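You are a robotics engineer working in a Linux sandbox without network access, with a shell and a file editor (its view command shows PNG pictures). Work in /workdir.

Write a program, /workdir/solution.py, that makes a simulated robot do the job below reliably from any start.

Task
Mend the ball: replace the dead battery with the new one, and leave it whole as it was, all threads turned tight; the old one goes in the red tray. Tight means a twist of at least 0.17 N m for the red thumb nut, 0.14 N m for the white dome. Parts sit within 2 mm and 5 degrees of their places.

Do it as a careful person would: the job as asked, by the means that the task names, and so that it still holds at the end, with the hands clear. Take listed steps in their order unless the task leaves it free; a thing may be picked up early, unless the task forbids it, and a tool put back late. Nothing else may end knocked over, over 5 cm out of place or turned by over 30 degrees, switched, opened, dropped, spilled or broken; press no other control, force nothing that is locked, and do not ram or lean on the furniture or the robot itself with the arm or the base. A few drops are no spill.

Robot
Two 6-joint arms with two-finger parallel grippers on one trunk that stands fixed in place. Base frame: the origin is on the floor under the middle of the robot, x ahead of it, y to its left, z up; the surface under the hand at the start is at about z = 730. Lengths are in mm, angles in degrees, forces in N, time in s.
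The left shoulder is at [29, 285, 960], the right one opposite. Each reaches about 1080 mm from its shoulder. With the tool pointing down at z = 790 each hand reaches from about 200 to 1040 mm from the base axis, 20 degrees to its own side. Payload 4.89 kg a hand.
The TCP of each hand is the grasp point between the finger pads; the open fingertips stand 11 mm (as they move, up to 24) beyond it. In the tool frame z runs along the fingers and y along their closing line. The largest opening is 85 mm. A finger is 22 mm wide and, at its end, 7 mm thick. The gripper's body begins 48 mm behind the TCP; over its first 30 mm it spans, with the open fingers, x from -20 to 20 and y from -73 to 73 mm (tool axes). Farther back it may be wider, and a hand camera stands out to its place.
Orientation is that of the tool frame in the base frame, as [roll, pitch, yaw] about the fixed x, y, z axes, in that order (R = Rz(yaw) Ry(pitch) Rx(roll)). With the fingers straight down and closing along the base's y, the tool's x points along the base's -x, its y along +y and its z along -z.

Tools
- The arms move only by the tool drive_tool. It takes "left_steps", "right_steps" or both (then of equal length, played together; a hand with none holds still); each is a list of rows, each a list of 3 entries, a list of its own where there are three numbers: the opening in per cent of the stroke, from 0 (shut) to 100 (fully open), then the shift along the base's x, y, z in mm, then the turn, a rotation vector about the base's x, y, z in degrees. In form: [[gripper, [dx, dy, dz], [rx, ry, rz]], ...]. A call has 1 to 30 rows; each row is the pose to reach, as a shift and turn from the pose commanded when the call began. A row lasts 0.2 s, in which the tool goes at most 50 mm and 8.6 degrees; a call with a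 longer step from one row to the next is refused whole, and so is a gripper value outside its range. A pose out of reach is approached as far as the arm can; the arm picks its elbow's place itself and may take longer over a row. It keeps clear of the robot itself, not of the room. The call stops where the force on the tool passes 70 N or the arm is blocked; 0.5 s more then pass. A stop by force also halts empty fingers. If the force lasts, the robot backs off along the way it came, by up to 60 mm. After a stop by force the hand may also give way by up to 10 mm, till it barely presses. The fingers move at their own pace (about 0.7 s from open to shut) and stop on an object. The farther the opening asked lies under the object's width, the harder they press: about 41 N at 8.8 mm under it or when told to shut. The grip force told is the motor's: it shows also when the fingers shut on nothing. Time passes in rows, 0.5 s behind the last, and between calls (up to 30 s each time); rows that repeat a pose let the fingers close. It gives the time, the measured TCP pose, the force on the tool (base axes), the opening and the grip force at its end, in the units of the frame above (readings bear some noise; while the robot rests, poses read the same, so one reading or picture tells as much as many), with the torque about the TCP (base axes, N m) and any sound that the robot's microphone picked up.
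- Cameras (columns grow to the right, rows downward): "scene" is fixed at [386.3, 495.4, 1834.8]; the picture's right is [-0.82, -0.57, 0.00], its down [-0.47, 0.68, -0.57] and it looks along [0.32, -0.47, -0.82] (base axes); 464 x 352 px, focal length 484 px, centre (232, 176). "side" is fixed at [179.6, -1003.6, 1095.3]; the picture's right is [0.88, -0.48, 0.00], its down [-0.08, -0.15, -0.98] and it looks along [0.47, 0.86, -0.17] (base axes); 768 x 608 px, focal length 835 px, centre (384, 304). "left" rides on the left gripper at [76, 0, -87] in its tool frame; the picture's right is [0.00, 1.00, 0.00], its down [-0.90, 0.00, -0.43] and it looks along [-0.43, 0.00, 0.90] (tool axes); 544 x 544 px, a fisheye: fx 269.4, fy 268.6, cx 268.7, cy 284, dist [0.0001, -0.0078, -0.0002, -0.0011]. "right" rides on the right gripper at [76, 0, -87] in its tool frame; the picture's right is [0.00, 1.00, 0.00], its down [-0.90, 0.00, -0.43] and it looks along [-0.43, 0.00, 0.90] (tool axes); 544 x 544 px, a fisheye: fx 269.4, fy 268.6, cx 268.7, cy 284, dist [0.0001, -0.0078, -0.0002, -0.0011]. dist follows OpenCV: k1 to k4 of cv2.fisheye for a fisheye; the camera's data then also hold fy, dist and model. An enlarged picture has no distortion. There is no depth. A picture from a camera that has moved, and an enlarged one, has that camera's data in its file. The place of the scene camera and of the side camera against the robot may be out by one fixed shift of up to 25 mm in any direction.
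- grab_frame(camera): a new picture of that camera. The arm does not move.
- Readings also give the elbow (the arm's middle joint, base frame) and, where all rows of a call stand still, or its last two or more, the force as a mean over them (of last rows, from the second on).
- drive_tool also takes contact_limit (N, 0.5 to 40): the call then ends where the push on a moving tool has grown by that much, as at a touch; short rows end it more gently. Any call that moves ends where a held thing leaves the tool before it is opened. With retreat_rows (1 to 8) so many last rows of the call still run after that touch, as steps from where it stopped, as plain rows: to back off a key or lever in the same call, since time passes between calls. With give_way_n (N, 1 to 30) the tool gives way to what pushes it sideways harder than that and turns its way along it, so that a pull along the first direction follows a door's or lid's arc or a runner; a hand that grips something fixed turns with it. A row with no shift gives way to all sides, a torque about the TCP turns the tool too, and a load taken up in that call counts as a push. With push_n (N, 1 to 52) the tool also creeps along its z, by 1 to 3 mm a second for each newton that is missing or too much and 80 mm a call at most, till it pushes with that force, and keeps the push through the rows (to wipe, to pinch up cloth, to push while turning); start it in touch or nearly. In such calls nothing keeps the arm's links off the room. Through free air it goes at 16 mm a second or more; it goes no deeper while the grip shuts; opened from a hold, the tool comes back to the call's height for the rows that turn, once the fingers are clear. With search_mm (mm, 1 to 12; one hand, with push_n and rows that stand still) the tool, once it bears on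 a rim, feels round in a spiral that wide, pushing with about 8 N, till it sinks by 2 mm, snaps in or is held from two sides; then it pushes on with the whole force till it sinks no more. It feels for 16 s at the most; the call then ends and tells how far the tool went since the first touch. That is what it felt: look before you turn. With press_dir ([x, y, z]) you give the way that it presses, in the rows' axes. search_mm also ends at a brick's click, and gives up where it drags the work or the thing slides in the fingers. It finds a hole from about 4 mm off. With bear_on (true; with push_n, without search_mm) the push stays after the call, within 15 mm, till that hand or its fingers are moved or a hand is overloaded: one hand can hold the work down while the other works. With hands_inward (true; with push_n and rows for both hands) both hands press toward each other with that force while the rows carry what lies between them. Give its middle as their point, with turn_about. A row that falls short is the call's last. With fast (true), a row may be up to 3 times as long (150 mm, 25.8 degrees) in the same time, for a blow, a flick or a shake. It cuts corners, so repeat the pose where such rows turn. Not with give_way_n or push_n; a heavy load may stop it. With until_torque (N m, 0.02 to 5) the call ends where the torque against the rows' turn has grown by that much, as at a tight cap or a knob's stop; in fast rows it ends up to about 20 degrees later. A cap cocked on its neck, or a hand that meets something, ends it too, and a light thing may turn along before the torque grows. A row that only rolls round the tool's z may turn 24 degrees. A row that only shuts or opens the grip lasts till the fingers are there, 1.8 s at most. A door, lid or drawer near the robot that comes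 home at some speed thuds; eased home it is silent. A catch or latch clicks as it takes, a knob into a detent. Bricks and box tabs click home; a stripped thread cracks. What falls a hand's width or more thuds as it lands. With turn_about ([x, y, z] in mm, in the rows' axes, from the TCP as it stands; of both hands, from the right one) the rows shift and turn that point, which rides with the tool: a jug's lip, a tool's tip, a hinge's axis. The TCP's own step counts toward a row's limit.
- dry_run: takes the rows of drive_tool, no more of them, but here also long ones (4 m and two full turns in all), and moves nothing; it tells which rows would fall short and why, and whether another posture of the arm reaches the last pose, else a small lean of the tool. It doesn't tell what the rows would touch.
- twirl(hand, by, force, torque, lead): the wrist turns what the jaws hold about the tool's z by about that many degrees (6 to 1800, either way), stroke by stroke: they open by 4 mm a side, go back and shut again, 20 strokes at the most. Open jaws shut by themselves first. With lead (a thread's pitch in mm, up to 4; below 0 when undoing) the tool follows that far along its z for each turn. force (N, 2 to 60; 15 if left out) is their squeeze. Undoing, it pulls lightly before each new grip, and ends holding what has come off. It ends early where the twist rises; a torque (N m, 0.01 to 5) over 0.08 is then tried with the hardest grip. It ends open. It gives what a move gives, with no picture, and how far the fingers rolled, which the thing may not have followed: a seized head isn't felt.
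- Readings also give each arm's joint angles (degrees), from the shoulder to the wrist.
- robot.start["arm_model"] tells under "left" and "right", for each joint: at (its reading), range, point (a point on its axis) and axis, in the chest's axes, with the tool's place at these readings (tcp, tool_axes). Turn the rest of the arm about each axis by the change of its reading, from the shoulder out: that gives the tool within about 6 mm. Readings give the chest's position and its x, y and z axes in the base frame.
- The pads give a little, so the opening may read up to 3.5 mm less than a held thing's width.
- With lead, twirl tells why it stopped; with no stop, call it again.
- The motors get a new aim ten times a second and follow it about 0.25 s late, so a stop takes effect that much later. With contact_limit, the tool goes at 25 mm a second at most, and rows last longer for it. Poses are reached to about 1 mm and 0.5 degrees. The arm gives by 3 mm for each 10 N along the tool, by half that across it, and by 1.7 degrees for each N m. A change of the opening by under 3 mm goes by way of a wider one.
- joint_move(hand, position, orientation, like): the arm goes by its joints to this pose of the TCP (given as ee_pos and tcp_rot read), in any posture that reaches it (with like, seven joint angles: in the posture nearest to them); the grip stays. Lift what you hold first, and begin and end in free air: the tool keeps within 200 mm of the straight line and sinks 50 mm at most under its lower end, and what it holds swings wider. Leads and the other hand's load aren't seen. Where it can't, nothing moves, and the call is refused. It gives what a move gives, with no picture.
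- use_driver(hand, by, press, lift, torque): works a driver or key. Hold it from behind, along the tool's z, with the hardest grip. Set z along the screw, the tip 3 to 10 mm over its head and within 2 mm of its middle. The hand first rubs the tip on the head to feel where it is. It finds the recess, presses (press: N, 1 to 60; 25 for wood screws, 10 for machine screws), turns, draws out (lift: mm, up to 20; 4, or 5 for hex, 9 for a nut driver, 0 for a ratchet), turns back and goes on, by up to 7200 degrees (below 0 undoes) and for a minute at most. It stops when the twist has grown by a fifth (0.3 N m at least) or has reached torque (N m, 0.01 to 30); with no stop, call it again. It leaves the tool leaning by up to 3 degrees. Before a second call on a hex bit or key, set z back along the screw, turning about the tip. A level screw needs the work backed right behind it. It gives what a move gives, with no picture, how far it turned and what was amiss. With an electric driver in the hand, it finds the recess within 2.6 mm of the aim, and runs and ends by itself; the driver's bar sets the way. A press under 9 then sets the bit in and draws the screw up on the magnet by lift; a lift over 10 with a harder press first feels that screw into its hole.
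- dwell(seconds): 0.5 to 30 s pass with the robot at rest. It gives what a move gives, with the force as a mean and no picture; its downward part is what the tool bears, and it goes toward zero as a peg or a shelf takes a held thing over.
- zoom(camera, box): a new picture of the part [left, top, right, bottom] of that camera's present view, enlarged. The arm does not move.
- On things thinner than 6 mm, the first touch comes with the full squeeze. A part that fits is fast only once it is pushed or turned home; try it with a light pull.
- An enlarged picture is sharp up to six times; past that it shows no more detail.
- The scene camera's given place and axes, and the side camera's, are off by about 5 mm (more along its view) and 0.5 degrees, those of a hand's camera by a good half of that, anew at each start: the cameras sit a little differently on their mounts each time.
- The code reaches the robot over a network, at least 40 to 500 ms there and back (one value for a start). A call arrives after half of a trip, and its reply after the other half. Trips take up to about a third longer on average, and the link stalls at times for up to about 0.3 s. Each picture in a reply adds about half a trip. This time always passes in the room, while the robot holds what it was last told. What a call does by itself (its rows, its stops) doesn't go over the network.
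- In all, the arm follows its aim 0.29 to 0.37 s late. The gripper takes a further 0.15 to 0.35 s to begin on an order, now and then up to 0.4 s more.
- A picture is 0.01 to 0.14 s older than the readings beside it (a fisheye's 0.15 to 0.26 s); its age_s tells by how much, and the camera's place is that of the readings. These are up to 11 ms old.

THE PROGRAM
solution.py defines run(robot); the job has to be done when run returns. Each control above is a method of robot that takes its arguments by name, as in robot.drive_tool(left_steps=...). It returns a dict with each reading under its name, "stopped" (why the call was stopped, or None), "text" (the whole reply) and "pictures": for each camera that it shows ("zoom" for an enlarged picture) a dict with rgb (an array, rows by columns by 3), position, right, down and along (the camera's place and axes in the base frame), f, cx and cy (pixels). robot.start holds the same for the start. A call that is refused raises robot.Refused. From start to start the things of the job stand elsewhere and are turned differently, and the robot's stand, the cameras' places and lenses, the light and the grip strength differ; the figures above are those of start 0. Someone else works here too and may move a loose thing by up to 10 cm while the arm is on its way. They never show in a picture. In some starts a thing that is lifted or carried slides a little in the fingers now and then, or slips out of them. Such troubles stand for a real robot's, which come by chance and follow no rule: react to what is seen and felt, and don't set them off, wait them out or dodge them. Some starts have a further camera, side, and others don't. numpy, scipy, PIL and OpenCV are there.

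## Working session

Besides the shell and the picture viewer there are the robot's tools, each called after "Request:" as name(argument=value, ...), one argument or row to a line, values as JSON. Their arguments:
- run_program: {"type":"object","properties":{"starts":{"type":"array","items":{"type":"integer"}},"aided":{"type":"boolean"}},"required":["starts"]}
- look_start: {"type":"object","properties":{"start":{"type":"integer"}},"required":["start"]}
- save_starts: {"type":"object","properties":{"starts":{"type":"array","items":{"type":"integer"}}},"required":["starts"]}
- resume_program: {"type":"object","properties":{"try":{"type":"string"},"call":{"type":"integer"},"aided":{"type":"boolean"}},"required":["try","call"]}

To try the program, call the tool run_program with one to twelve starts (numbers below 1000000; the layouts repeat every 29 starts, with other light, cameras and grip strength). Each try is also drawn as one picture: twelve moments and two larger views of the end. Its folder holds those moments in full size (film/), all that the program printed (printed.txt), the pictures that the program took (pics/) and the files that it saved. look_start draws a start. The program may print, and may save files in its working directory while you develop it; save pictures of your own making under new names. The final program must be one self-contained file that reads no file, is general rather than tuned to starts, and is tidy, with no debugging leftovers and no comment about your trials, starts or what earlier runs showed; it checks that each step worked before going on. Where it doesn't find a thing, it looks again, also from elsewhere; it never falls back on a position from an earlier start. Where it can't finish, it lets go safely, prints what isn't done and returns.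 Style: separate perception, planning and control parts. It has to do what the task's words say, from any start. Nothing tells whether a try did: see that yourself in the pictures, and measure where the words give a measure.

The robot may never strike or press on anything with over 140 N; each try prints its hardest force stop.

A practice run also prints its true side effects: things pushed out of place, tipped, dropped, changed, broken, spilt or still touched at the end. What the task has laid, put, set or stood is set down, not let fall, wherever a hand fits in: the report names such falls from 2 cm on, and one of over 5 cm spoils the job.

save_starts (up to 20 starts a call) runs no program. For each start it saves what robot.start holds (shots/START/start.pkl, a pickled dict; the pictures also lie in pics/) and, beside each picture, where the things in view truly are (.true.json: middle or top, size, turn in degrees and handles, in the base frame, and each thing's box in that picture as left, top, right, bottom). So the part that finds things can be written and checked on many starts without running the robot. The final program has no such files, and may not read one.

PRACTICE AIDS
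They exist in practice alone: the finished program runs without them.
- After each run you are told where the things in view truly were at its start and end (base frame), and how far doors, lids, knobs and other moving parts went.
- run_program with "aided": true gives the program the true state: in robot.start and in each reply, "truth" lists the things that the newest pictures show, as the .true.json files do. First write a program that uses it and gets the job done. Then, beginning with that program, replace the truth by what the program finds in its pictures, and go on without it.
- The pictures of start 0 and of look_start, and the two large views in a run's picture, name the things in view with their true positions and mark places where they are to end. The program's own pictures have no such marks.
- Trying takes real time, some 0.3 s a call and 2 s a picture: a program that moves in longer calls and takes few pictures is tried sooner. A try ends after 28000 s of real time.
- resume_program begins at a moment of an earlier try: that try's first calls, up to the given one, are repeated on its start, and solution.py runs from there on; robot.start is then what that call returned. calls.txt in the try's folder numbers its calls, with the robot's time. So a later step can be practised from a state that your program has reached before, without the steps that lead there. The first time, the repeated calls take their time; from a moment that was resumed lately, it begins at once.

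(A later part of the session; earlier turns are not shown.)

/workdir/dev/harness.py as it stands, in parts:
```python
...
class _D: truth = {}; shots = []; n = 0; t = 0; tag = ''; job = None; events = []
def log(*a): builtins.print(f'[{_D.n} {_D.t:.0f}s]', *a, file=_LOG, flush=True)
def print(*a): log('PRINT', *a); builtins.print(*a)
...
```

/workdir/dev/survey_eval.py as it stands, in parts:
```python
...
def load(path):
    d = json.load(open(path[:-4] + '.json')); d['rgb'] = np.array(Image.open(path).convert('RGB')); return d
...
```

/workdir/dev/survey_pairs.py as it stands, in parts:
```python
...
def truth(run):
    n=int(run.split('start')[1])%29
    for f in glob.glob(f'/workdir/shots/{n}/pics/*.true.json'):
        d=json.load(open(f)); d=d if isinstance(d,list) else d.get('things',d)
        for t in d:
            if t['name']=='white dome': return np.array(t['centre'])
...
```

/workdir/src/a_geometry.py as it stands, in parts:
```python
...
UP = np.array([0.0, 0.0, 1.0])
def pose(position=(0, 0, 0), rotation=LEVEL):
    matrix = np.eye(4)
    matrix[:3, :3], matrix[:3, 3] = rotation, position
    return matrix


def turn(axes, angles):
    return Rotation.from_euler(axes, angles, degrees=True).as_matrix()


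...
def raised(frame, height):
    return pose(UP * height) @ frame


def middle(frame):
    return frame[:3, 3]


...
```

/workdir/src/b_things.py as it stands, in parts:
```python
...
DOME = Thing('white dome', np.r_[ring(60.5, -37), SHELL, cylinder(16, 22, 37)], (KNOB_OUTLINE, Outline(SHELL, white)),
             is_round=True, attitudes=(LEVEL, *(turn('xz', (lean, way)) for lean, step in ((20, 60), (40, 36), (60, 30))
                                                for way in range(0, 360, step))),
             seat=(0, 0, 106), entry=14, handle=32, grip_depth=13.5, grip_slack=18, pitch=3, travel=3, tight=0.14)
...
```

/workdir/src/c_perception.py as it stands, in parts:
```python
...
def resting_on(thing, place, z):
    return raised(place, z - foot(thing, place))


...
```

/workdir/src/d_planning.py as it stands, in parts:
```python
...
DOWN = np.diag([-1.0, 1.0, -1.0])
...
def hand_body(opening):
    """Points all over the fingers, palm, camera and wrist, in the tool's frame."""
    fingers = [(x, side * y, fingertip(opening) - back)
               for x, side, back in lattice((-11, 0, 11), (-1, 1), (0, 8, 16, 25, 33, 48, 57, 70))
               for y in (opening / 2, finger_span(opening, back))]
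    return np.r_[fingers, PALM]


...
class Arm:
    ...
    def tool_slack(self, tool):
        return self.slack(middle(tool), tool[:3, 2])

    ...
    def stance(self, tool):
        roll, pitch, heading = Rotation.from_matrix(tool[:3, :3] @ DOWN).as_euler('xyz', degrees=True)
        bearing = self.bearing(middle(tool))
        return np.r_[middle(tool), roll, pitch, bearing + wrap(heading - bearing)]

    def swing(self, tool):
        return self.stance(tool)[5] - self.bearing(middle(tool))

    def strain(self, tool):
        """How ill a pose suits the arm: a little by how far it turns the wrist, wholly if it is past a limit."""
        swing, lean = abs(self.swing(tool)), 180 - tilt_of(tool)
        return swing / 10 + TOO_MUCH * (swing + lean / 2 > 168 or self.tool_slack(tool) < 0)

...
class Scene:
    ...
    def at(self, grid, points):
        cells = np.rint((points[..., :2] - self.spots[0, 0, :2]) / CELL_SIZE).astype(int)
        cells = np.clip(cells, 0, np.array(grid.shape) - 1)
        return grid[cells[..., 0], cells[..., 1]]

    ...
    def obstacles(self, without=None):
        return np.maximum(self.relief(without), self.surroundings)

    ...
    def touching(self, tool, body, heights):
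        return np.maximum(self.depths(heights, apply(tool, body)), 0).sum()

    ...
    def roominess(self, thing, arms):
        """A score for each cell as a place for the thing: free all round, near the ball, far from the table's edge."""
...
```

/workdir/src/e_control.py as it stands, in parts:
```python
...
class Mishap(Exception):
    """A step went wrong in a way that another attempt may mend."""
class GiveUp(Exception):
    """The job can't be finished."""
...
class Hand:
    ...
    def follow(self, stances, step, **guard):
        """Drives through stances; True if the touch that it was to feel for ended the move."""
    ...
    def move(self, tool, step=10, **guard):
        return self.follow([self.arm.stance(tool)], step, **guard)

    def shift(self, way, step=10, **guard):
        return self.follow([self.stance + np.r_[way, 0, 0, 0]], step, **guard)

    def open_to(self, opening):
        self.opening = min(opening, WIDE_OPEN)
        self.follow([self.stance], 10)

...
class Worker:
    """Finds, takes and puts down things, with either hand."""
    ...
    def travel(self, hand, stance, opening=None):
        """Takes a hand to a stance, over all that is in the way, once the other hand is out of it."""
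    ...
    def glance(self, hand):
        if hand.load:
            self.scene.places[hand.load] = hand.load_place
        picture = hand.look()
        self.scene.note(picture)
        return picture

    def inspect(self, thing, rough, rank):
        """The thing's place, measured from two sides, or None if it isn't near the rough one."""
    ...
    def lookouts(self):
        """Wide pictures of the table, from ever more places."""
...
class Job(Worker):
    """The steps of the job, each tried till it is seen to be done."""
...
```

```bash
cd /workdir; sed -n 1,300p src/e_control.py
```

```text
# ======================================================================================= control

ATTEMPTS = 16
FOUND, STILL_THERE = 0.55, 0.45         # the least quality of a match
SNUG = 0.3                              # N m: the twist at which twirling ends
TIGHTER = 0.06                          # N m: by how much the twist must pass the one asked for
LAST_TURN = np.linspace(0.5, 3.5, 30)   # the steps by which a thread is turned on after twirling
LOOSENING = (0.45, 0.6, 0.8)            # N m: the most twist for undoing a thread, attempt by attempt
HEAVIEST = 2                            # N: more than any part weighs, less than the ball does
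WIGGLES = ((0, 0, 0), (0, 0, 0), (0.9, 0, 0), (-0.9, 0, 0), (0, 0.9, 0), (0, -0.9, 0), (0, 0, 2), (0, 0, -2))

Step = namedtuple('Step', 'name thing is_done act')


class Mishap(Exception):
    """A step went wrong in a way that another attempt may mend."""


class GiveUp(Exception):
    """The job can't be finished."""


class Hidden(GiveUp):
    """A thing is in none of the pictures, or lies under another."""


class Hand:
    """Moves one hand, keeps track of what it holds and takes its camera's pictures."""

    def __init__(self, robot, side):
        self.robot, self.side, self.reading = robot, side, robot.start
        self.arm = Arm(robot.start, side)
        self.stance, self.opening = self.arm.stance(self.tool), WIDE_OPEN      # as commanded
        self.load, self.grip, self.load_width = None, None, 0       # what it holds, and that thing's place in it
        self.lens, self.cast = robot.start['pictures'][side], np.zeros(2)
        axes = Rotation.from_matrix(np.transpose([self.lens[name] for name in ('right', 'down', 'along')]))
        self.mount = np.linalg.inv(self.tool) @ pose(self.lens['position'], axes.as_matrix())

    def read(self, name):
        return self.reading[f'{self.side}_{name}']

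    @property
    def tool(self):
        return pose(self.read('ee_pos'), turn('xyz', self.read('tcp_rot')))

    @property
    def width(self):
        return self.read('gripper_width')

    @property
    def load_place(self):
        return self.tool @ self.grip

    def picture(self, data):
        return Picture(data, self.tool, self.mount, self.width, self.cast)

    def look(self):
        return self.picture(self.robot.grab_frame(camera=self.side)['pictures'][self.side])

    def zoom(self, place, radius):
        view = View(self.lens, self.tool, self.mount, self.width)
        half = np.clip(view.scale(middle(place)) * radius, 45, 250)
        centre = np.clip(view.project(middle(place)), half, view.size - half)
        box = [int(edge) for edge in np.r_[centre - half, centre + half]]
        return self.picture(self.robot.zoom(camera=self.side, box=box)['pictures']['zoom'])

    def follow(self, stances, step, **guard):
        """Drives through stances; True if the touch that it was to feel for ended the move."""
        rows = self.arm.rows([self.stance, *stances], step)
        rows += rows[-1:] * 2
        while rows:
            leg = list(itertools.takewhile(lambda row: np.abs(row - self.stance)[3:].sum() < 150, rows[:30]))
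            if self.drive(leg, guard):
                return True
            rows = self.arm.rows([self.stance, *rows[len(leg):]], step)
        self.stance = 0.8 * self.stance + 0.2 * self.arm.stance(self.tool)
        return False

    def drive(self, leg, guard):
        start, back = self.stance, tool_at(self.stance)[:3, :3].T
        steps = [[min(100, 100 * self.opening / WIDE_OPEN), (row - start)[:3].tolist(),
                  Rotation.from_matrix(tool_at(row)[:3, :3] @ back).as_rotvec(degrees=True).tolist()] for row in leg]
        self.reading = self.robot.drive_tool(**{f'{self.side}_steps': steps}, **guard)
        stop, self.stance = self.reading['stopped'], leg[-1]
        touched = bool(stop) and 'as much as was asked' in stop
        if touched:
            way = self.stance - start
            self.stance = start + way * ((middle(self.tool) - start[:3]) @ way[:3]) / max(way[:3] @ way[:3], 1e-6)
        elif stop or np.abs(self.arm.stance(self.tool) - self.stance).max() > 4:        # the arm didn't get there
            self.stance = self.arm.stance(self.tool)
        if self.load and (self.width < self.load_width - 6 or 'left the tool' in (stop or '')):
            lost, self.load = self.load, None
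            raise Mishap(f'the {lost.name} slipped out')
        if stop and not touched:
            raise Mishap(stop)
        return touched

    def move(self, tool, step=10, **guard):
        return self.follow([self.arm.stance(tool)], step, **guard)

    def shift(self, way, step=10, **guard):
        return self.follow([self.stance + np.r_[way, 0, 0, 0]], step, **guard)

    def open_to(self, opening):
        self.opening = min(opening, WIDE_OPEN)
        self.follow([self.stance], 10)

    def weigh(self):
        self.reading = self.robot.dwell(seconds=1)
        return -self.read('ft_force')[2]

    def hold(self, thing, grip):
        self.load, self.grip, self.load_width = thing, grip, self.width

    def twirl(self, **options):
        """Turns what is between the fingers till the robot tells of a stop; gives that, or '' if none comes."""
        for _ in range(5):
            self.reading = self.robot.twirl(hand=self.side, **options)
            self.stance = self.arm.stance(self.tool)
            self.opening = 0 if self.read('grip_force') > 5 else self.width
            if self.reading['stopped']:
                break
        return self.reading['stopped'] or ''

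    def twist(self):
        """The twist that the fingers keep up, clockwise seen from above."""
        twists = []
        for _ in range(3):
            self.reading = self.robot.dwell(seconds=0.5)
            twists.append(self.read('moment')[2])
        return np.mean(twists)

    def wring(self, enough):
        """Grips hard and turns clockwise bit by bit, till enough twist stays; gives the greatest twist felt."""
        self.follow([np.r_[self.stance[:5], self.arm.bearing(self.stance[:3]) + LAST_TURN.sum() / 2]], 10)
        self.open_to(0)
        twists = []
        for angle in LAST_TURN:
            self.follow([self.stance - (0, 0, 0, 0, 0, angle)], 10)
            twists += [self.read('moment')[2], self.twist()]
            if twists[-1] > enough:
                break
        return max(twists)


class Worker:
    """Finds, takes and puts down things, with either hand."""

    def __init__(self, robot):
        self.hands = [Hand(robot, side) for side in ('left', 'right')]
        self.scene = None

    # ----- getting about

    def hand_for(self, *places):
        """The hand that works on the ball if it reaches all the places, else the one that reaches them best."""
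        def slack(hand):
            return min(hand.arm.slack(middle(place) + 50 * UP) for place in places)

        return self.hands[0] if slack(self.hands[0]) > 0 else max(self.hands, key=slack)

    def travel(self, hand, stance, opening=None):
        """Takes a hand to a stance, over all that is in the way, once the other hand is out of it."""
        for other in self.hands:
            if other is not hand and gap(other.stance, other.arm.rest) > 10 and stance is not hand.arm.rest:
                self.travel(other, other.arm.rest, WIDE_OPEN)
        body = hand_body(max(hand.width, opening or 0))
        if hand.load:
            body, heights = np.r_[body, apply(hand.grip, hand.load.bulk)], self.scene.obstacles(without=hand.load)
            hand.follow(self.scene.route(hand.stance, stance, body, 12, np.maximum(heights, 25), 12), 12)
            return
        route = self.scene.route(hand.stance, stance, body, 15, self.scene.headroom(), 30)
        if opening is not None and opening != hand.opening:
            hand.follow(route[:1], 20)
            hand.opening = opening
        hand.follow(route, 30)

    def retire(self):
        """Takes both hands clear of the work."""
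        if self.scene:
            for hand in sorted(self.hands, key=lambda hand: -gap(hand.stance, hand.arm.rest)):
                self.travel(hand, hand.arm.rest, WIDE_OPEN)

    # ----- looking

    def overviews(self):
        """Pairs of wide pictures of the whole table, one from each hand, from ever more places."""
        for x, y in ((620, 170), (540, 250), (700, 200), (580, 210)):
            pictures = []
            for hand in self.hands:
                hand.follow([np.array([x, y * hand.arm.sense, TABLE_Z + 350, 0, -30, 0])], 35)
                hand.cast = hand.cast + colour_cast(hand.look())
                pictures.append(hand.look())
            yield pictures

    def sketch(self, pictures):
        """Begins the scene from an overview."""
        dome = spot_ball(pictures)
        if dome is None:
            raise Mishap("the ball isn't to be seen from here")
        self.scene = Scene(raised(dome, -DOME.seat[2]))
        self.scene.places[DOME] = dome
        for hand, picture in zip(self.hands, pictures):
            self.scene.note(picture)
            hand.follow([hand.arm.rest], 35)
        for thing, picture in itertools.product((TRAY, NEW_BATTERY), pictures):
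            for rough in filter(self.scene.is_near, sightings(thing, picture, self.scene.ball)):
                self.scene.places.setdefault(thing, rough)
        self.hands.sort(key=lambda hand: -hand.arm.slack(middle(dome)))

    def find_ball(self):
        for pictures in self.overviews():
            try:
                self.sketch(pictures)
                self.calibrate()
                return
            except Mishap as mishap:
                print(f'Looking again: {mishap}.')
                self.retire()
        raise GiveUp('the ball is nowhere to be seen')

    def calibrate(self):
        """Finds how each camera sits on its hand, and just where the ball stands, from the dome's knob."""
        for hand in self.hands:
            knob, pictures = raised(self.scene.seat(DOME), 30), []
            for swing, back, height in ((115, 0, 50), (60, -40, 60), (0, 0, 110), (-60, 50, 50), (-115, 0, 50)):
                heading = hand.arm.bearing(middle(knob)) + swing
                self.travel(hand, self.scene.over(hand.arm, middle(knob), heading, back, height), WIDE_OPEN)
                pictures.append(hand.zoom(knob, 40))
                if abs(swing) > 90:
                    self.glance(hand)
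            first = hand is self.hands[0]
            if first:
                self.feel_knob(hand, self.fit_knob(pictures, (10, 10, 3)).place)
            match = self.fit_knob(pictures, (5, 5, 0.1) if first else (0.3, 0.3, 0.1))
            hand.mount = hand.mount @ nudged(np.eye(4), match.mount_change)
            if first:
                self.scene.ball = raised(match.place, -DOME.seat[2])
                self.scene.places[DOME] = match.place

    def fit_knob(self, pictures, spread):
        match = fit(KNOB, pictures, self.scene.seat(DOME), np.r_[spread, 0.01, 0.01, 0.01],
                    reaches=(12, 10, 7, 4, 2, 1.5), calibrate=True)
        if match.quality < STILL_THERE:
            raise Mishap("the dome's knob can't be made out")
        return match

    def feel_knob(self, hand, dome):
        """Takes the ball's height from a light touch of the shut fingers on the knob."""
        top = DOME.solid[:, 2].max() + fingertip(0)
        self.travel(hand, np.r_[middle(dome) + UP * (top + 10), 0, 0, hand.stance[5]], 0)
        if not hand.shift(-25 * UP, 0.8, contact_limit=2.5):
            raise Mishap("the dome's knob isn't where it was seen")
        self.scene.ball = pose(np.r_[dome[:2, 3], hand.tool[2, 3] - top - DOME.seat[2]])

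    def glance(self, hand):
        if hand.load:
            self.scene.places[hand.load] = hand.load_place
        picture = hand.look()
        self.scene.note(picture)
        return picture

    def inspect(self, thing, rough, rank):
        """The thing's place, measured from two sides, or None if it isn't near the rough one."""
        hand, pictures = self.hand_for(rough), []
        for stance in self.scene.views(hand.arm, thing, rough, rank):
            self.travel(hand, stance, WIDE_OPEN)
            pictures.append(hand.zoom(rough, 1.1 * thing.radius + 18))
        match = measure(thing, pictures, rough, self.scene.ball)
        return match.place if match.quality > FOUND else None

    def lookouts(self):
        """Wide pictures of the table, from ever more places."""
        yield self.glance(max(self.hands, key=lambda hand: gap(hand.stance, hand.arm.rest)))
        for ahead, left, swing in ((0, 0, 0), (-60, 150, 0), (-60, -150, 0), (0, 120, -90), (0, -120, 90),
                                   (-120, 0, 150), (20, 250, 0), (20, -250, 0)):
            target = middle(self.scene.ball) + (ahead, left, 0)
            hand = self.hand_for(pose(target))
            self.travel(hand, self.scene.over(hand.arm, target, swing, 0, 240), WIDE_OPEN)
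            yield self.glance(hand)

    def locate(self, thing):
        """The thing's place: looks where it was last, then all over the table."""
        def candidates():
            if thing in self.scene.places:
                yield self.scene.places[thing]
            for picture in self.lookouts():
                yield from list(filter(self.scene.is_near, sightings(thing, picture, self.scene.ball)))[:2]

        for rank, rough in enumerate(candidates()):
            self.scene.places[thing] = rough
            place = self.inspect(thing, rough, rank)
            if place is not None:
                self.scene.places[thing] = place
                return place
            del self.scene.places[thing]
        raise Hidden(f'the {thing.name} is nowhere to be seen')
```

```bash
cd /workdir; sed -n 301,600p src/e_control.py
```

```text
    def confirm(self, hand, thing, place):
        """Whether one close picture shows a thing where it is believed to be."""
        match = fit(visible(thing, place, self.scene.ball), [hand.zoom(place, thing.radius + 18)], place, RESTING)
        return match.quality > STILL_THERE and gap(middle(match.place), middle(place)) < 5

    def gauge(self, hand):
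        """Measures how the load sits between the fingers."""
        thing, place = hand.load, hand.load_place
        picture, spread = hand.zoom(place, thing.radius + 15), IN_HAND * (1, 1, 1, 1, thing.lean_shows, 1)
        match = fit(thing, [picture], place, spread, hand.tool[:3, :3])
        if match.quality < STILL_THERE:
            raise Mishap(f'the {thing.name} has shifted in the fingers')
        hand.grip = np.linalg.inv(hand.tool) @ match.place

    # ----- taking and putting down

    def plan_grasp(self, hand, thing, place, goal=None):
        if self.scene.is_under_deck(thing, place):
            raise Hidden(f'the {thing.name} lies under the deck')
        grasp = self.scene.best_grasp(hand.arm, thing, place, goal)
        if hand.arm.tool_slack(grasp.tool) < 0 or tilt_of(grasp.tool) < 110:
            raise GiveUp(f'the {thing.name} lies so that no hand can take it')
        return grasp

    def enclose(self, hand, thing, place, grasp):
        """Brings the open fingers round a thing; on a plain grasp, sees on the way that it is still there."""
        def check():
            if not grasp.oddness and not self.confirm(hand, thing, place):
                self.back_out(hand, thing, grasp, f"the {thing.name} isn't where it was")

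        self.travel(hand, hand.arm.stance(self.scene.approach(thing, grasp)), grasp.width + thing.grip_slack)
        check()
        if hand.move(grasp.tool, 3, contact_limit=6):
            self.back_out(hand, thing, grasp, f'the fingers met something on their way round the {thing.name}')
        check()

    def back_out(self, hand, thing, grasp, reason):
        """Leaves a grasp that has failed, and shuns it from now on."""
        self.scene.failed_grasps.append(grasp.tool)
        hand.open_to(grasp.width + thing.grip_slack)
        hand.move(self.scene.approach(thing, grasp), 4)
        raise Mishap(reason)

    def lift(self, hand, thing, place, grasp):
        """Grips an enclosed thing and draws it off its place; puts it back if it is caught or brings the ball along."""
        hand.open_to(0)
        if abs(hand.width - grasp.width + 1) > 3.5:
            self.back_out(hand, thing, grasp, f'the fingers missed the {thing.name}')
        hand.hold(thing, np.linalg.inv(grasp.tool) @ place)
        start, way = hand.stance, UP if self.scene.is_in_ball(place) else -grasp.tool[:3, 2]
        for share in (0.4, 0.6):
            if hand.shift(share * thing.entry * way, 3, contact_limit=12) or hand.weigh() > HEAVIEST:
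                hand.follow([start], 1.5)
                self.let_go(hand)
                self.back_out(hand, thing, grasp, f'the {thing.name} is caught')

    def pick(self, hand, thing, place, grasp):
        self.enclose(hand, thing, place, grasp)
        self.lift(hand, thing, place, grasp)

    def carry(self, hand, goals, height):
        """Holds the load so high over whichever of the goals suits the hand best, and gives that goal."""
        heights, to_tool = self.scene.obstacles(without=hand.load) + 2, np.linalg.inv(hand.grip)
        body = hand_body(hand.load_width + hand.load.grip_slack)
        goal = min(goals, key=lambda goal: hand.arm.strain(goal @ to_tool)
                   + self.scene.touching(goal @ to_tool, body, heights))
        self.travel(hand, hand.arm.stance(raised(goal, height) @ to_tool))
        return goal

    def lower(self, hand, goal, height):
        """Lowers the load from so high over its goal till it touches; gives how far over the goal that is."""
        self.gauge(hand)
        to_tool = np.linalg.inv(hand.grip)
        hand.move(raised(goal, height) @ to_tool, 4)
        hand.move(raised(goal, -8) @ to_tool, 1.2, contact_limit=4)
        return hand.load_place[2, 3] - goal[2, 3]

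    def let_go(self, hand):
        thing, hand.load = hand.load, None
        self.scene.places[thing] = hand.load_place
        hand.open_to(hand.load_width + thing.grip_slack)

    def put_down(self, hand, places):
        if not places:
            raise GiveUp(f'there is no room for the {hand.load.name}')
        self.lower(hand, self.carry(hand, places, 15), 12)
        self.let_go(hand)

    def park(self, hand, arms):
        """Sets the load down on a free part of the table that the arms reach."""
        self.glance(hand)
        self.put_down(hand, self.scene.parking(hand.load, hand.load_place, arms))

    def recover(self):
        """After a mishap: puts down whatever is still held, by feel alone."""
        for hand in self.hands:
            if hand.load:
                try:
                    self.glance(hand)
                    places = self.scene.parking(hand.load, hand.load_place, [hand.arm])
                    if places:
                        self.carry(hand, places, 35)
                    hand.shift((self.scene.table_z - hand.stance[2]) * UP, 1.5, contact_limit=4)
                    self.let_go(hand)
                except Mishap as mishap:
                    print(f'While putting down: {mishap}.')

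    def set_upright(self, thing, place):
        """Rolls a fallen thing a quarter turn toward upright, or first moves it to where there is room for that."""
        hand, heights = max(self.hands, key=lambda hand: hand.arm.slack(middle(place))), self.scene.obstacles(thing)
        roll = min(quarter_rolls(thing, place), key=lambda roll: self.scene.roll_effort(hand.arm, roll, heights))
        if not self.scene.lies_level(thing, place) or self.scene.roll_effort(hand.arm, roll, heights) > 5:
            self.pick(hand, thing, place, self.plan_grasp(hand, thing, place))
            self.glance(hand)
            self.put_down(hand, self.scene.rolling_places(thing, hand.load_place, hand.arm))
            return
        self.pick(hand, thing, place, Grasp(roll.before, roll.width))
        hand.follow([hand.arm.stance(raised(tool, 24)) for tool in (roll.before, roll.after)], 8)
        hand.move(raised(roll.after, 8), 4)
        hand.move(raised(roll.after, -4), 0.8, contact_limit=3)
        self.let_go(hand)


class Job(Worker):
    """The steps of the job, each tried till it is seen to be done."""

    def __init__(self, robot):
        super().__init__(robot)
        self.tightened, self.loosened = set(), Counter()
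        self.removals = {thing: Step(f'take off the {thing.name}', thing, self.is_off, self.take_off)
                         for thing in (DOME, NUT, DECK)}
        self.fittings = {thing: Step(f'fit the {thing.name}', thing, self.is_fitted, self.put_in)
                         for thing in (NEW_BATTERY, DECK, NUT, DOME)}
        discard = Step('put the dead battery in the tray', DEAD_BATTERY, self.is_in_tray, self.put_in_tray)
        self.to_do = [*self.removals.values(), discard, *self.fittings.values(),
                      discard._replace(name='see that the dead battery lies in the tray')]

    def mend(self):
        self.survey()
        self.take_step()
        self.look_inside()
        while self.to_do:
            try:
                self.take_step()
            except Hidden:
                if self.to_do[0].thing is not NUT or not self.scene.has_deck_on:
                    raise
                print('The nut may lie under the deck, so that comes off.')
                refit = [] if self.fittings[DECK] in self.to_do else [self.fittings[DECK]]
                self.to_do[:0] = [self.removals[DECK], self.removals[NUT], *refit]

    def survey(self):
        self.find_ball()
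        for thing in (TRAY, NEW_BATTERY):
            self.locate(thing)

    def look_inside(self):
        """Finds how the open ball is turned, and so where its parts are."""
        self.scene.places[DECK] = self.scene.seat(DECK)
        self.scene.turn_ball_to(self.locate(DECK))
        self.scene.places.update({thing: self.scene.seat(thing) for thing in (NUT, DEAD_BATTERY)})

    def take_step(self):
        _, thing, is_done, act = self.to_do[0]
        for attempts_left in range(ATTEMPTS, -1, -1):
            try:
                place = self.locate(thing)
                if is_done(thing, place):
                    del self.to_do[0]
                    return
                if attempts_left:
                    act(thing, place)
            except Mishap as mishap:
                print(f'Trying again: {mishap}.')
                self.recover()
        raise GiveUp(f'all attempts with the {thing.name} failed')

    # ----- what is seen to be done

    def is_off(self, thing, place):
        return self.scene.lies_free(thing, place)

    def is_on_thread(self, thing, place):
        height = place[2, 3] - self.scene.seat(thing)[2, 3]
        return bool(thing.pitch) and self.scene.off_axis(place) < 3 and tilt_of(place) < 8 \
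            and -2 < height < thing.travel + 2.5

    def is_seated(self, thing, place):
        error = np.linalg.inv(self.scene.seat(thing)) @ place
        return (np.abs(middle(error)) < (2, 2, 1.6)).all() and tilt_of(error) < 4 \
            and (thing.is_round or abs(yaw_of(error)) < 4)

    def is_fitted(self, thing, place):
        return self.is_seated(thing, place) and (not thing.pitch or thing in self.tightened)

    def is_in_tray(self, thing, place):
        if self.scene.is_in_ball(place):
            return False
        points = apply(np.linalg.inv(self.locate(TRAY)) @ place, thing.solid)
        inside = (np.abs(points) < TRAY.solid.max(axis=0))[:, :2].all()
        return inside and self.scene.lies_level(thing, place, TRAY_FLOOR)

    # ----- the steps

    def take_off(self, thing, place):
        if thing is DECK and self.is_seated(thing, place):
            self.scene.turn_ball_to(place)
        hand = self.hand_for(place)
        grasp = self.plan_grasp(hand, thing, place)
        self.enclose(hand, thing, place, grasp)
        if self.is_on_thread(thing, place):
            torque = LOOSENING[min(self.loosened[thing], len(LOOSENING) - 1)]
            self.loosened[thing] += 1
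            hand.twirl(by=-1440, force=30, lead=-thing.pitch, torque=torque)
        self.lift(hand, thing, place, grasp)
        self.park(hand, [hand.arm])

    def fetch(self, thing, place, goal):
        """Gives the hand that holds a thing squarely and reaches its goal; or moves the thing on, and gives None."""
        hand = self.hand_for(place, goal)
        direct = min(hand.arm.slack(middle(end) + 50 * UP) for end in (place, goal)) > 0
        hand = hand if direct else self.hand_for(place)
        grasp = self.plan_grasp(hand, thing, place, goal if direct else None)
        self.pick(hand, thing, place, grasp)
        if direct and not grasp.oddness:
            return hand
        self.park(hand, [hand.arm] if direct else [other.arm for other in self.hands])
        return None

    def put_in_tray(self, thing, place):
        tray = self.scene.places[TRAY]
        lying = turn('z', yaw_of(tray) - yaw_of(place)) @ levelled(thing, place)[:3, :3]
        goal = resting_on(thing, pose(middle(tray), lying), self.scene.table_z + TRAY_FLOOR)
        hand = self.fetch(thing, place, goal)
        if hand:
            goal = self.carry(hand, spun(goal, (0, 180)), 40)
            if not self.confirm(hand, TRAY, tray):
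                raise Mishap("the tray isn't where it was")
            self.lower(hand, goal, 12)
            self.let_go(hand)

    def put_in(self, thing, place):
        if thing in self.tightened:         # tight but not home: the thread is crossed
            self.tightened.remove(thing)
            self.take_off(thing, place)
        elif self.is_on_thread(thing, place):
            self.tighten(thing, place)
        elif tilt_of(place) > 45 and not thing.handle:
            self.set_upright(thing, place)
        else:
            self.insert(thing, place)

    def insert(self, thing, place):
        seat = raised(self.scene.seat(thing), thing.travel)
        hand = self.fetch(thing, place, seat)
        if hand:
            seat = self.carry(hand, spun(seat, ALL_ROUND if thing.is_round else (0,)), thing.entry + 6)
            for x, y, yaw in WIGGLES:
                if self.lower(hand, seat @ pose((x, y, 0), turn('z', yaw)), thing.entry) < 2:
                    self.let_go(hand)
                    return
                hand.move(raised(seat, thing.entry) @ np.linalg.inv(hand.grip), 3)
            raise Mishap(f"the {thing.name} doesn't go in")

    def tighten(self, thing, place):
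        hand = self.hand_for(place)
        place = pose(np.r_[self.scene.ball[:2, 3], place[2, 3]])
        grasp = self.plan_grasp(hand, thing, place)
        self.enclose(hand, thing, place, grasp)
        snug = 'torque asked for' in hand.twirl(by=1440, force=20, lead=thing.pitch, torque=SNUG)
        twist = hand.wring(thing.tight + TIGHTER) if snug else 0
        hand.open_to(grasp.width + thing.grip_slack)
        self.scene.places[thing] = self.scene.seat(thing)
        if twist < thing.tight + TIGHTER:
            raise Mishap(f"the {thing.name} didn't come tight")
        print(f'The {thing.name} is turned tight with {twist:.2f} N m.')
        self.tightened.add(thing)

    def finish(self):
        """Lets go of what is held and takes the hands clear."""
        self.recover()
        self.retire()


def run(robot):
    job = Job(robot)
    for part in (job.mend, job.finish):
        try:
            part()
        except Exception as trouble:        # whatever ends the work, the hands still let go and move clear
            print(f'Stopped: {trouble}.')
    undone = dict.fromkeys(step.name for step in job.to_do)
    print(f"Not done: {', '.join(undone)}." if undone else 'The ball is mended.')
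```

```bash
cd /workdir; for r in 018 022 026 038 040 041 042 043; do n=$(ls -d runs/${r}_* | wc -l); echo "run $r: $n tries"; grep -H -E "slipped|Stopped|isn't where" runs/${r}_*/printed.txt | sed 's#runs/##; s#/printed.txt##' ; done; cat dev/mkresume.py; cat dev/harness.py; cat dev/x_inject.py; cat dev/build.sh
```

```text
run 018: 8 tries
018_start8:Trying again: the red thumb nut slipped out.
run 022: 12 tries
022_start13:Trying again: the red thumb nut slipped out.
022_start24:Trying again: the red thumb nut isn't where it was.
022_start25:Trying again: the white dome slipped out.
run 026: 1 tries
run 038: 6 tries
run 040: 4 tries
040_start127:Trying again: the white dome slipped out.
run 041: 12 tries
041_start207:Trying again: the dead battery slipped out.
041_start208:Trying again: the new battery isn't where it was.
041_start210:Stopped: the dome's knob can't be made out.
041_start211:Trying again: the red thumb nut slipped out.
run 042: 12 tries
042_start130:Trying again: the new battery slipped out.
042_start130:Trying again: the new battery slipped out.
042_start131:Trying again: the dead battery isn't where it was.
042_start136:Trying again: the deck isn't where it was.
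042_start210:Trying again: the dead battery slipped out.
042_start210:Trying again: the new battery slipped out.
run 043: 12 tries
043_start300:Trying again: the white dome slipped out.
043_start302:Trying again: the white dome slipped out.
043_start302:Stopped: the white dome is nowhere to be seen.
043_start305:Trying again: the dead battery slipped out.
043_start305:Trying again: the new battery slipped out.
043_start308:Trying again: the red thumb nut isn't where it was.
043_start310:Trying again: the red thumb nut slipped out.
"""mkresume.py run call steps_left experiment.py: builds a dev solution.py that goes on from that call of that run"""
import sys,pickle,base64,zlib,subprocess,numpy as np
run,call,left,exp=sys.argv[1],int(sys.argv[2]),int(sys.argv[3]),sys.argv[4]
d=pickle.load(open(f'/workdir/runs/{run}/dump.pkl','rb')); st=pickle.load(open('/workdir/shots/0/start.pkl','rb'))
S=[s for s in d['shots'] if s['call']<=call]; last=S[-1]
hands={}
for side in ('left','right'):
    mine=[s for s in d['shots'] if s['side']==side]; lens={k:v for k,v in [s for s in mine if s['pic'].get('model')=='fisheye'][0]['pic'].items() if k!='png'}
    late=[s for s in mine if s['tag']!='calib' and s['call']>40]
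    hands[side]=dict(lens=lens,mount=(late or mine)[-1]['mount'],cast=mine[-1]['cast'])
log=open(f'/workdir/runs/{run}/log.txt').read().split('\n')
places=dict(last['places'])
for e in d['events']:
    if e['kind']=='measure' and e['q']>.55 and d['shots'][e['pics'][-1]]['call']<=call and e['pics'][-1]==len(S)-1: places[e['thing']]=e['place']
state=dict(hands=hands,first='left' if ' left ' in [l for l in log if '] ball [' in l][0] else 'right',ball=last['ball'],places=places,load=last['load'],side=last['side'],scene=d['scene'],left=left,call=call,
           arm_model=st['arm_model'],chest=st['chest position'])
def plain(o):
    if isinstance(o,np.ndarray): return ('A',o.tolist()) if o.size<100 else ('B',o.shape,str(o.dtype),o.tobytes())
    if isinstance(o,dict): return {k:plain(v) for k,v in o.items()}
    if isinstance(o,(list,tuple)): return [plain(v) for v in o]
    return o.item() if isinstance(o,np.generic) else o
blob=base64.b85encode(zlib.compress(pickle.dumps(plain(state),4),9)).decode()
open('/tmp/v/state.py','w').write(f'''
import base64, zlib
def _unplain(o):
    if isinstance(o, tuple): return np.array(o[1]) if o[0] == 'A' else np.frombuffer(o[3], o[2]).reshape(o[1]).copy()
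    if isinstance(o, dict): return {{k: _unplain(v) for k, v in o.items()}}
    return [_unplain(v) for v in o] if isinstance(o, list) else o
_S = _unplain(pickle.loads(zlib.decompress(base64.b85decode({blob!r}))))
_BY = {{t.name: t for t in (DOME, NUT, DECK, DEAD_BATTERY, NEW_BATTERY, TRAY)}}
_spy0 = _Spy.__init__
def _spy1(s, robot):
    _spy0(s, robot); _D.n = _S['call']
    s.start = dict(robot.start, arm_model=_S['arm_model'], pictures={{k: dict(h['lens'], rgb=np.zeros((544, 544, 3), np.uint8)) for k, h in _S['hands'].items()}})
    s.start.setdefault('chest position', _S['chest'])
_Spy.__init__ = _spy1
def _restore(s):
    s.scene = Scene(_S['ball']); s.scene.places = {{_BY[k]: v for k, v in _S['places'].items()}}
    for k, v in _S['scene'].items(): setattr(s.scene, k, v)
    s.hands.sort(key=lambda h: h.side != _S['first'])
    for h in s.hands:
        h.mount, h.cast = _S['hands'][h.side]['mount'], _S['hands'][h.side]['cast']
        h.opening = 0 if h.read('grip_force') > 5 else h.width
        if _S['load'] and h.side == _S['side']: h.hold(_BY[_S['load'][0]], _S['load'][1])
    s.to_do = s.to_do[-_S['left']:]
    log('ball', middle(s.scene.ball), s.hands[0].side, 'resumed')
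def _mend(s):
    _restore(s); experiment(s)
Job.mend = _mend
''')
subprocess.run(['/workdir/dev/build.sh','dev','/tmp/v/state.py',exp])
print('resume',run,'call',call,'last picture at call',last['call'],last['tag'],'load',last['load'] and last['load'][0],list(places))


# ======================= DEV HARNESS (never part of the final file) =======================
import pickle, builtins, traceback, time as _time
np.set_printoptions(precision=1, suppress=True, linewidth=200)
_LOG = open('log.txt', 'w')
_NAMES = {'white dome': 'white dome', 'red thumb nut': 'red thumb nut', 'deck': 'electronics deck', 'dead battery': 'dead battery', 'new battery': 'new battery', 'red tray': 'red tray', 'knob': 'white dome'}
class _D: truth = {}; shots = []; n = 0; t = 0; tag = ''; job = None; events = []
def log(*a): builtins.print(f'[{_D.n} {_D.t:.0f}s]', *a, file=_LOG, flush=True)
def print(*a): log('PRINT', *a); builtins.print(*a)
class _Spy:
    def __init__(s, robot): s._r = robot; s.start = robot.start; s.Refused = robot.Refused; s._note(robot.start, 'start')
    def _note(s, r, name):
        _D.t = r.get('t', _D.t)
        if r.get('stopped') and 'as much as was asked' not in r['stopped']: log('  STOP', name, r['stopped'][:160], [r.get(h.side + '_ee_pos') for h in (_D.job.hands if _D.job else []) if h.load])
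        if name == 'twirl': log('  twirl', r.get('fingers rolled'))
        extra = [l for l in r['text'].split('\n') if 'heard' in l]
        if extra: log('  ', extra)
        held = [_NAMES[h.load.name] for h in (_D.job.hands if _D.job else []) if h.load]
        for t in r.get('truth') or []:
            o = _D.truth.get(t['name'])
            if o and t['name'] not in held and name != 'twirl' and 'centre' in t and 'centre' in o and (np.abs(np.subtract(o['centre'], t['centre'])).max() > 3 or abs(o['tilt'] - t['tilt']) > 3):
                log('  MOVED', t['name'], o['centre'], o['yaw'], '->', t['centre'], t['yaw'], t['tilt'])
            _D.truth[t['name']] = t
        return r
    def __getattr__(s, name):
        def call(**kw):
            _D.n += 1
            return s._note(getattr(s._r, name)(**kw), name)
        return call
def _err(thing, place):
    t = _D.truth.get(_NAMES[thing.name])
    if not t: return f'{middle(place)} yaw {yaw_of(place):.1f} tilt {tilt_of(place):.1f}'
    return f"{middle(place)} err {middle(place) - t['centre']} yaw {0 if thing.is_round else wrap(yaw_of(place) - t['yaw']):.1f} tilt {tilt_of(place):.1f}/{t['tilt']}"
def _wrap(owner, name, after=None, before=None):
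    f = owner[name] if isinstance(owner, dict) else getattr(owner, name)
    def g(*a, **k):
        old = _D.tag
        if before: _D.tag = before(*a, **k) or old
        try: r = f(*a, **k)
        finally: _D.tag = old
        if after: after(r, *a, **k)
        return r
    if isinstance(owner, dict): owner[name] = g
    else: setattr(owner, name, g)
def _keep(p, hand, data):
    d = {k: v for k, v in data.items() if k != 'rgb'}; d['png'] = cv2.imencode('.png', data['rgb'][..., ::-1])[1]
    sc = _D.job.scene
    _D.shots.append(dict(tag=_D.tag, side=hand.side, pic=d, call=_D.n, truth={k: v for k, v in _D.truth.items() if k in _NAMES.values() or k == 'ball robot'}, tool=hand.tool, mount=hand.mount.copy(), width=hand.width, cast=hand.cast,
                         ball=sc and sc.ball, places=sc and {k.name: v for k, v in sc.places.items()}, load=hand.load and (hand.load.name, hand.grip)))
    p.index = len(_D.shots) - 1
_fit0 = fit
def _fit(thing, pictures, guess, spread, *a, **k):
    m = _fit0(thing, pictures, guess, spread, *a, **k)
    if _D.tag.split(' ')[0] in ('confirm', 'gauge', 'knob'):
        log('   ', _D.tag, [p.index for p in pictures], 'q %.2f' % m.quality, 'shift', middle(m.place) - middle(guess), _err(thing, m.place), '' if m.mount_change is None else m.mount_change)
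        _D.events.append(dict(kind=_D.tag, thing=thing.name, pics=[p.index for p in pictures], guess=guess, place=m.place, q=m.quality))
    return m
fit = _fit
def _measured(m, thing, pictures, rough, z):
    log('    measure', thing.name, [p.index for p in pictures], 'q %.2f' % m.quality, 'rough off', middle(rough) - middle(m.place), _err(thing, m.place))
    _D.events.append(dict(kind='measure', thing=thing.name, pics=[p.index for p in pictures], guess=rough, place=m.place, q=m.quality))
_wrap(globals(), 'measure', _measured)
_wrap(Hand, 'picture', _keep)
_wrap(Worker, 'inspect', before=lambda s, t, r, k: 'inspect ' + t.name)
_wrap(Worker, 'confirm', before=lambda s, h, t, r: 'confirm ' + t.name)
_wrap(Worker, 'gauge', before=lambda s, h: 'gauge ' + h.load.name)
_wrap(Worker, 'glance', before=lambda s, h: 'glance')
_wrap(Worker, 'find_ball', before=lambda s: 'survey')
_wrap(Worker, 'sketch', after=lambda r, s, p: log('ball', middle(s.scene.ball), s.hands[0].side, [h.cast * 100 for h in s.hands]))
_wrap(Worker, 'calibrate', before=lambda s: 'calib', after=lambda r, s: log('ball', middle(s.scene.ball)))
_wrap(Worker, 'fit_knob', before=lambda *a: 'knob')
_wrap(Worker, 'lower', after=lambda r, s, h, g, z: log('  lowered %.1f' % r, _err(h.load, h.load_place), 'F', h.read('ft_force'), 'stance', h.stance))
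_wrap(Worker, 'plan_grasp', after=lambda g, s, h, t, p, *a: (g.oddness or tilt_of(g.tool) < 170) and log('  grasp odd %.0f width %.0f' % (g.oddness, g.width), h.arm.stance(g.tool), 'in ball frame', apply(np.linalg.inv(s.scene.ball), middle(p))))
_drive0 = Hand.drive
def _drive1(h, leg, guard):
    r = _drive0(h, leg, guard); off = np.abs(h.arm.stance(h.tool) - leg[-1])
    if not r and off.max() > 2.5: log('  SHORT', off, leg[-1])
    return r
Hand.drive = _drive1
_wrap(Hand, 'weigh', after=lambda r, h: log('  weight %.1f' % r))
_wrap(Worker, 'pick', after=lambda r, s, h, *a: log('  picked', h.side, h.width, h.stance))
for _n in ('take_off', 'put_in_tray', 'insert', 'tighten', 'set_upright'):
    if hasattr(Job, _n): _wrap(Job, _n, before=lambda s, t, p, _n=_n: log(_n, t.name))
_wrap(Job, '__init__', after=lambda r, s, robot: setattr(_D, 'job', s))
def _traced(name):
    f = getattr(Job, name)
    def g(s):
        try: f(s)
        except (GiveUp, Mishap): raise
        except Exception: print(traceback.format_exc()); raise
    setattr(Job, name, g)
_traced('mend'); _traced('finish')
_run0 = run
def run(robot):
    try: _run0(_Spy(robot))
    except Exception: print(traceback.format_exc())
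    finally:
        sc = _D.job.scene
        log('cpu %.0f' % _time.process_time(), 'pictures', len(_D.shots))
        pickle.dump(dict(shots=_D.shots, events=_D.events, scene=sc and dict(bare=sc.bare, ground=sc.ground, surroundings=sc.surroundings)), open('dump.pkl', 'wb'))

# ---- experiment: let loads fall at random points of their carries
class _I: rng = None; left = 4; p = 0.42; over_ball = True; done = set(); only = None; dome_data = True
_follow0 = Hand.follow
_travel0 = Worker.travel
def _travel1(s, hand, stance, opening=None):
    hand.inject = bool(hand.load)
    try: _travel0(s, hand, stance, opening)
    finally: hand.inject = False
Worker.travel = _travel1
def _follow1(h, stances, step, **guard):
    if _I.rng is None: _I.rng = np.random.default_rng(int(abs(h.robot.start['left_ee_pos'][0] * 1000 + h.robot.start['left_ft_force'][0] * 77 + h.robot.start['right_ft_force'][1] * 700)))
    if h.load and getattr(h, 'inject', False) and _I.left and (not _I.only or h.load in _I.only):
        key = (h.load.name, len(_D.job.to_do) > 5); sc = _D.job.scene
        rows = h.arm.rows([h.stance, *stances], step); rows += rows[-1:] * 3
        off = [sc.off_axis(tool_at(r) @ h.grip) for r in rows]
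        ok = [k for k in range(len(rows) - 3) if not _I.over_ball or off[k + 2] < 55]
        if ok and key not in _I.done:
            _I.done.add(key)
            if _I.rng.random() < _I.p:
                k = _I.rng.choice(ok); _I.left -= 1; thing = h.load
                todo = rows[:k]
                while todo:
                    leg = list(itertools.takewhile(lambda row: np.abs(row - h.stance)[3:].sum() < 150, todo[:30])); todo = todo[len(leg):]; h.drive(leg, {})
                h.load = None; h.opening = h.load_width + 14
                log('INJECT', thing.name, 'at', middle(tool_at(rows[k + 2]) @ h.grip) - middle(sc.ball))
                h.drive(rows[k:k + 4] + rows[k + 3:k + 4] * 3, {})
                if thing is DOME and _I.dome_data:
                    h.inject = False; h.shift(70 * UP); h.look(); old = sc.places[DOME]
                    sc.places[DOME] = pose(_D.truth['white dome']['centre']); _D.job.inspect(DOME, sc.places[DOME], 0); sc.places[DOME] = old
                raise Mishap('dropped ' + thing.name)
    return _follow0(h, stances, step, **guard)
Hand.follow = _follow1
_print1 = print
def print(*a):
    if 'dropped' in str(a[0]): log('PRINT', *a)
    else: _print1(*a)
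#!/bin/sh
# build.sh [dev [extra files]]: solution.py from src/*.py, with the logging harness if dev
cd /workdir; cat src/*.py > solution.py
if [ "$1" = dev ]; then shift; cat dev/harness.py "$@" >> solution.py; fi
python -m py_compile solution.py && wc -l solution.py
```

```bash
cd /workdir
cat > dev/x_tip.py <<'E'

# ---- experiment: tip the dome over instead of parking it
class _T: done = False; collect = False; natural = False
_park0 = Worker.park
def _park1(s, hand, arms):
    if hand.load is not DOME or _T.done or _T.natural: return _park0(s, hand, arms)
    _T.done = True
    st = hand.robot.start
    rng = np.random.default_rng(int(abs(st['left_ee_pos'][0] * 1000 + st['left_ft_force'][0] * 77 + st['right_ft_force'][1] * 700)))
    s.glance(hand); sc = s.scene
    spots = sc.spots[np.isfinite(sc.roominess(DOME, [hand.arm]))]
    heights = ndimage.grey_dilation(sc.obstacles(without=DOME), 5); body = hand_body(70)
    for _ in range(5000):
        rot = turn('yz', (76, rng.uniform(-180, 180))) @ DOWN
        place = pose(rotation=rot) @ hand.grip
        place = resting_on(DOME, pose(spots[rng.integers(len(spots))], place[:3, :3]), sc.table_z + 3)
        tool = place @ np.linalg.inv(hand.grip); away = tool @ pose(UP * -75)
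        rest = middle(place) - 60 * rot[:, 2]
        if all(hand.arm.strain(t) < 100 and hand.arm.tool_slack(t) > 20 and sc.touching(t, body, heights) < 1 for t in (tool, away)) \
                and sc.at(ndimage.binary_erosion(sc.ground, iterations=10), rest) and abs(hand.arm.swing(tool)) > 55: break
    else: log('no place to tip'); return _park0(s, hand, arms)
    log('TIP at', middle(place) - middle(sc.ball), hand.arm.stance(tool))
    s.travel(hand, hand.arm.stance(raised(tool, 15))); hand.move(tool, 2, contact_limit=4)
    hand.load = None; hand.open_to(60); hand.move(away, 4); hand.shift(130 * UP)
    hand.follow([hand.stance * (1, 1, 1, 0, 0, 1)], 10)
    raise Mishap('tipped the dome')
Worker.park = _park1
_recover0 = Worker.recover
def _recover1(s):
    _recover0(s)
    if _T.collect and DOME in s.scene.places and len(s.to_do) == 9:
        _T.collect = False
        del s.scene.places[DOME]
        for _ in s.lookouts(): pass
        log('TRUTH', _D.truth['white dome'])
        for rank, off in ((0, (8, -6, 0)), (3, (-12, 10, 0))):
            rough = pose(np.add(_D.truth['white dome']['centre'], off)); s.scene.places[DOME] = rough
            s.inspect(DOME, rough, rank)
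        s.glance(s.hands[0])
        raise GiveUp('collected')
Worker.recover = _recover1
E
cat > /tmp/v/opt.py <<'E'
_T.collect = True
_init0 = Job.__init__
def _init1(s, robot):
    _init0(s, robot)
    _T.natural = abs(robot.start['left_ee_pos'][0] - X302) < 0.6
Job.__init__ = _init1
E
python3 - <<'E'
import json
j=json.load(open('/workdir/runs/043_start302/pics/000_left.json')); print(j)
E
head -5 runs/043_start302/calls.txt; ls shots | head -40 | tr '\n' ' '; python3 -c "
import pickle
for s in (12,):
    st=pickle.load(open(f'/workdir/shots/{s}/start.pkl','rb')); print(st['left_ee_pos'], st['right_ee_pos'])"
```

```text
{'position': [448.6, 328.6, 1184.0], 'right': [0.001, 1.0, 0.0005], 'down': [0.9027, -0.0012, 0.4301], 'along': [0.4301, 0.0, -0.9027], 'f': 269.4, 'cx': 268.7, 'cy': 284.0, 'fy': 268.6, 'dist': [0.0001, -0.0078, -0.0002, -0.0011], 'model': 'fisheye', 'age_s': 0.159}
1 2.3 s drive_tool
2 2.3 s grab_frame
3 2.4 s grab_frame
4 4.4 s drive_tool
5 4.4 s grab_frame
0 1 10 11 12 13 14 15 16 17 18 19 2 20 21 22 23 24 25 26 27 28 3 4 5 6 7 8 9 [681.8, 288.4, 1031.6] [584.0, -146.2, 1079.6]
```

```bash
cd /workdir; cat > /tmp/v/opt.py <<'E'
_T.collect = True
_init0 = Job.__init__
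def _init1(s, robot):
    _init0(s, robot)
    _T.natural = np.abs(np.subtract(robot.start['left_ee_pos'], (524.6, 328.6, 1097))).max() < 3
Job.__init__ = _init1
E
dev/build.sh dev dev/x_tip.py /tmp/v/opt.py
```

```text
1716 solution.py
```

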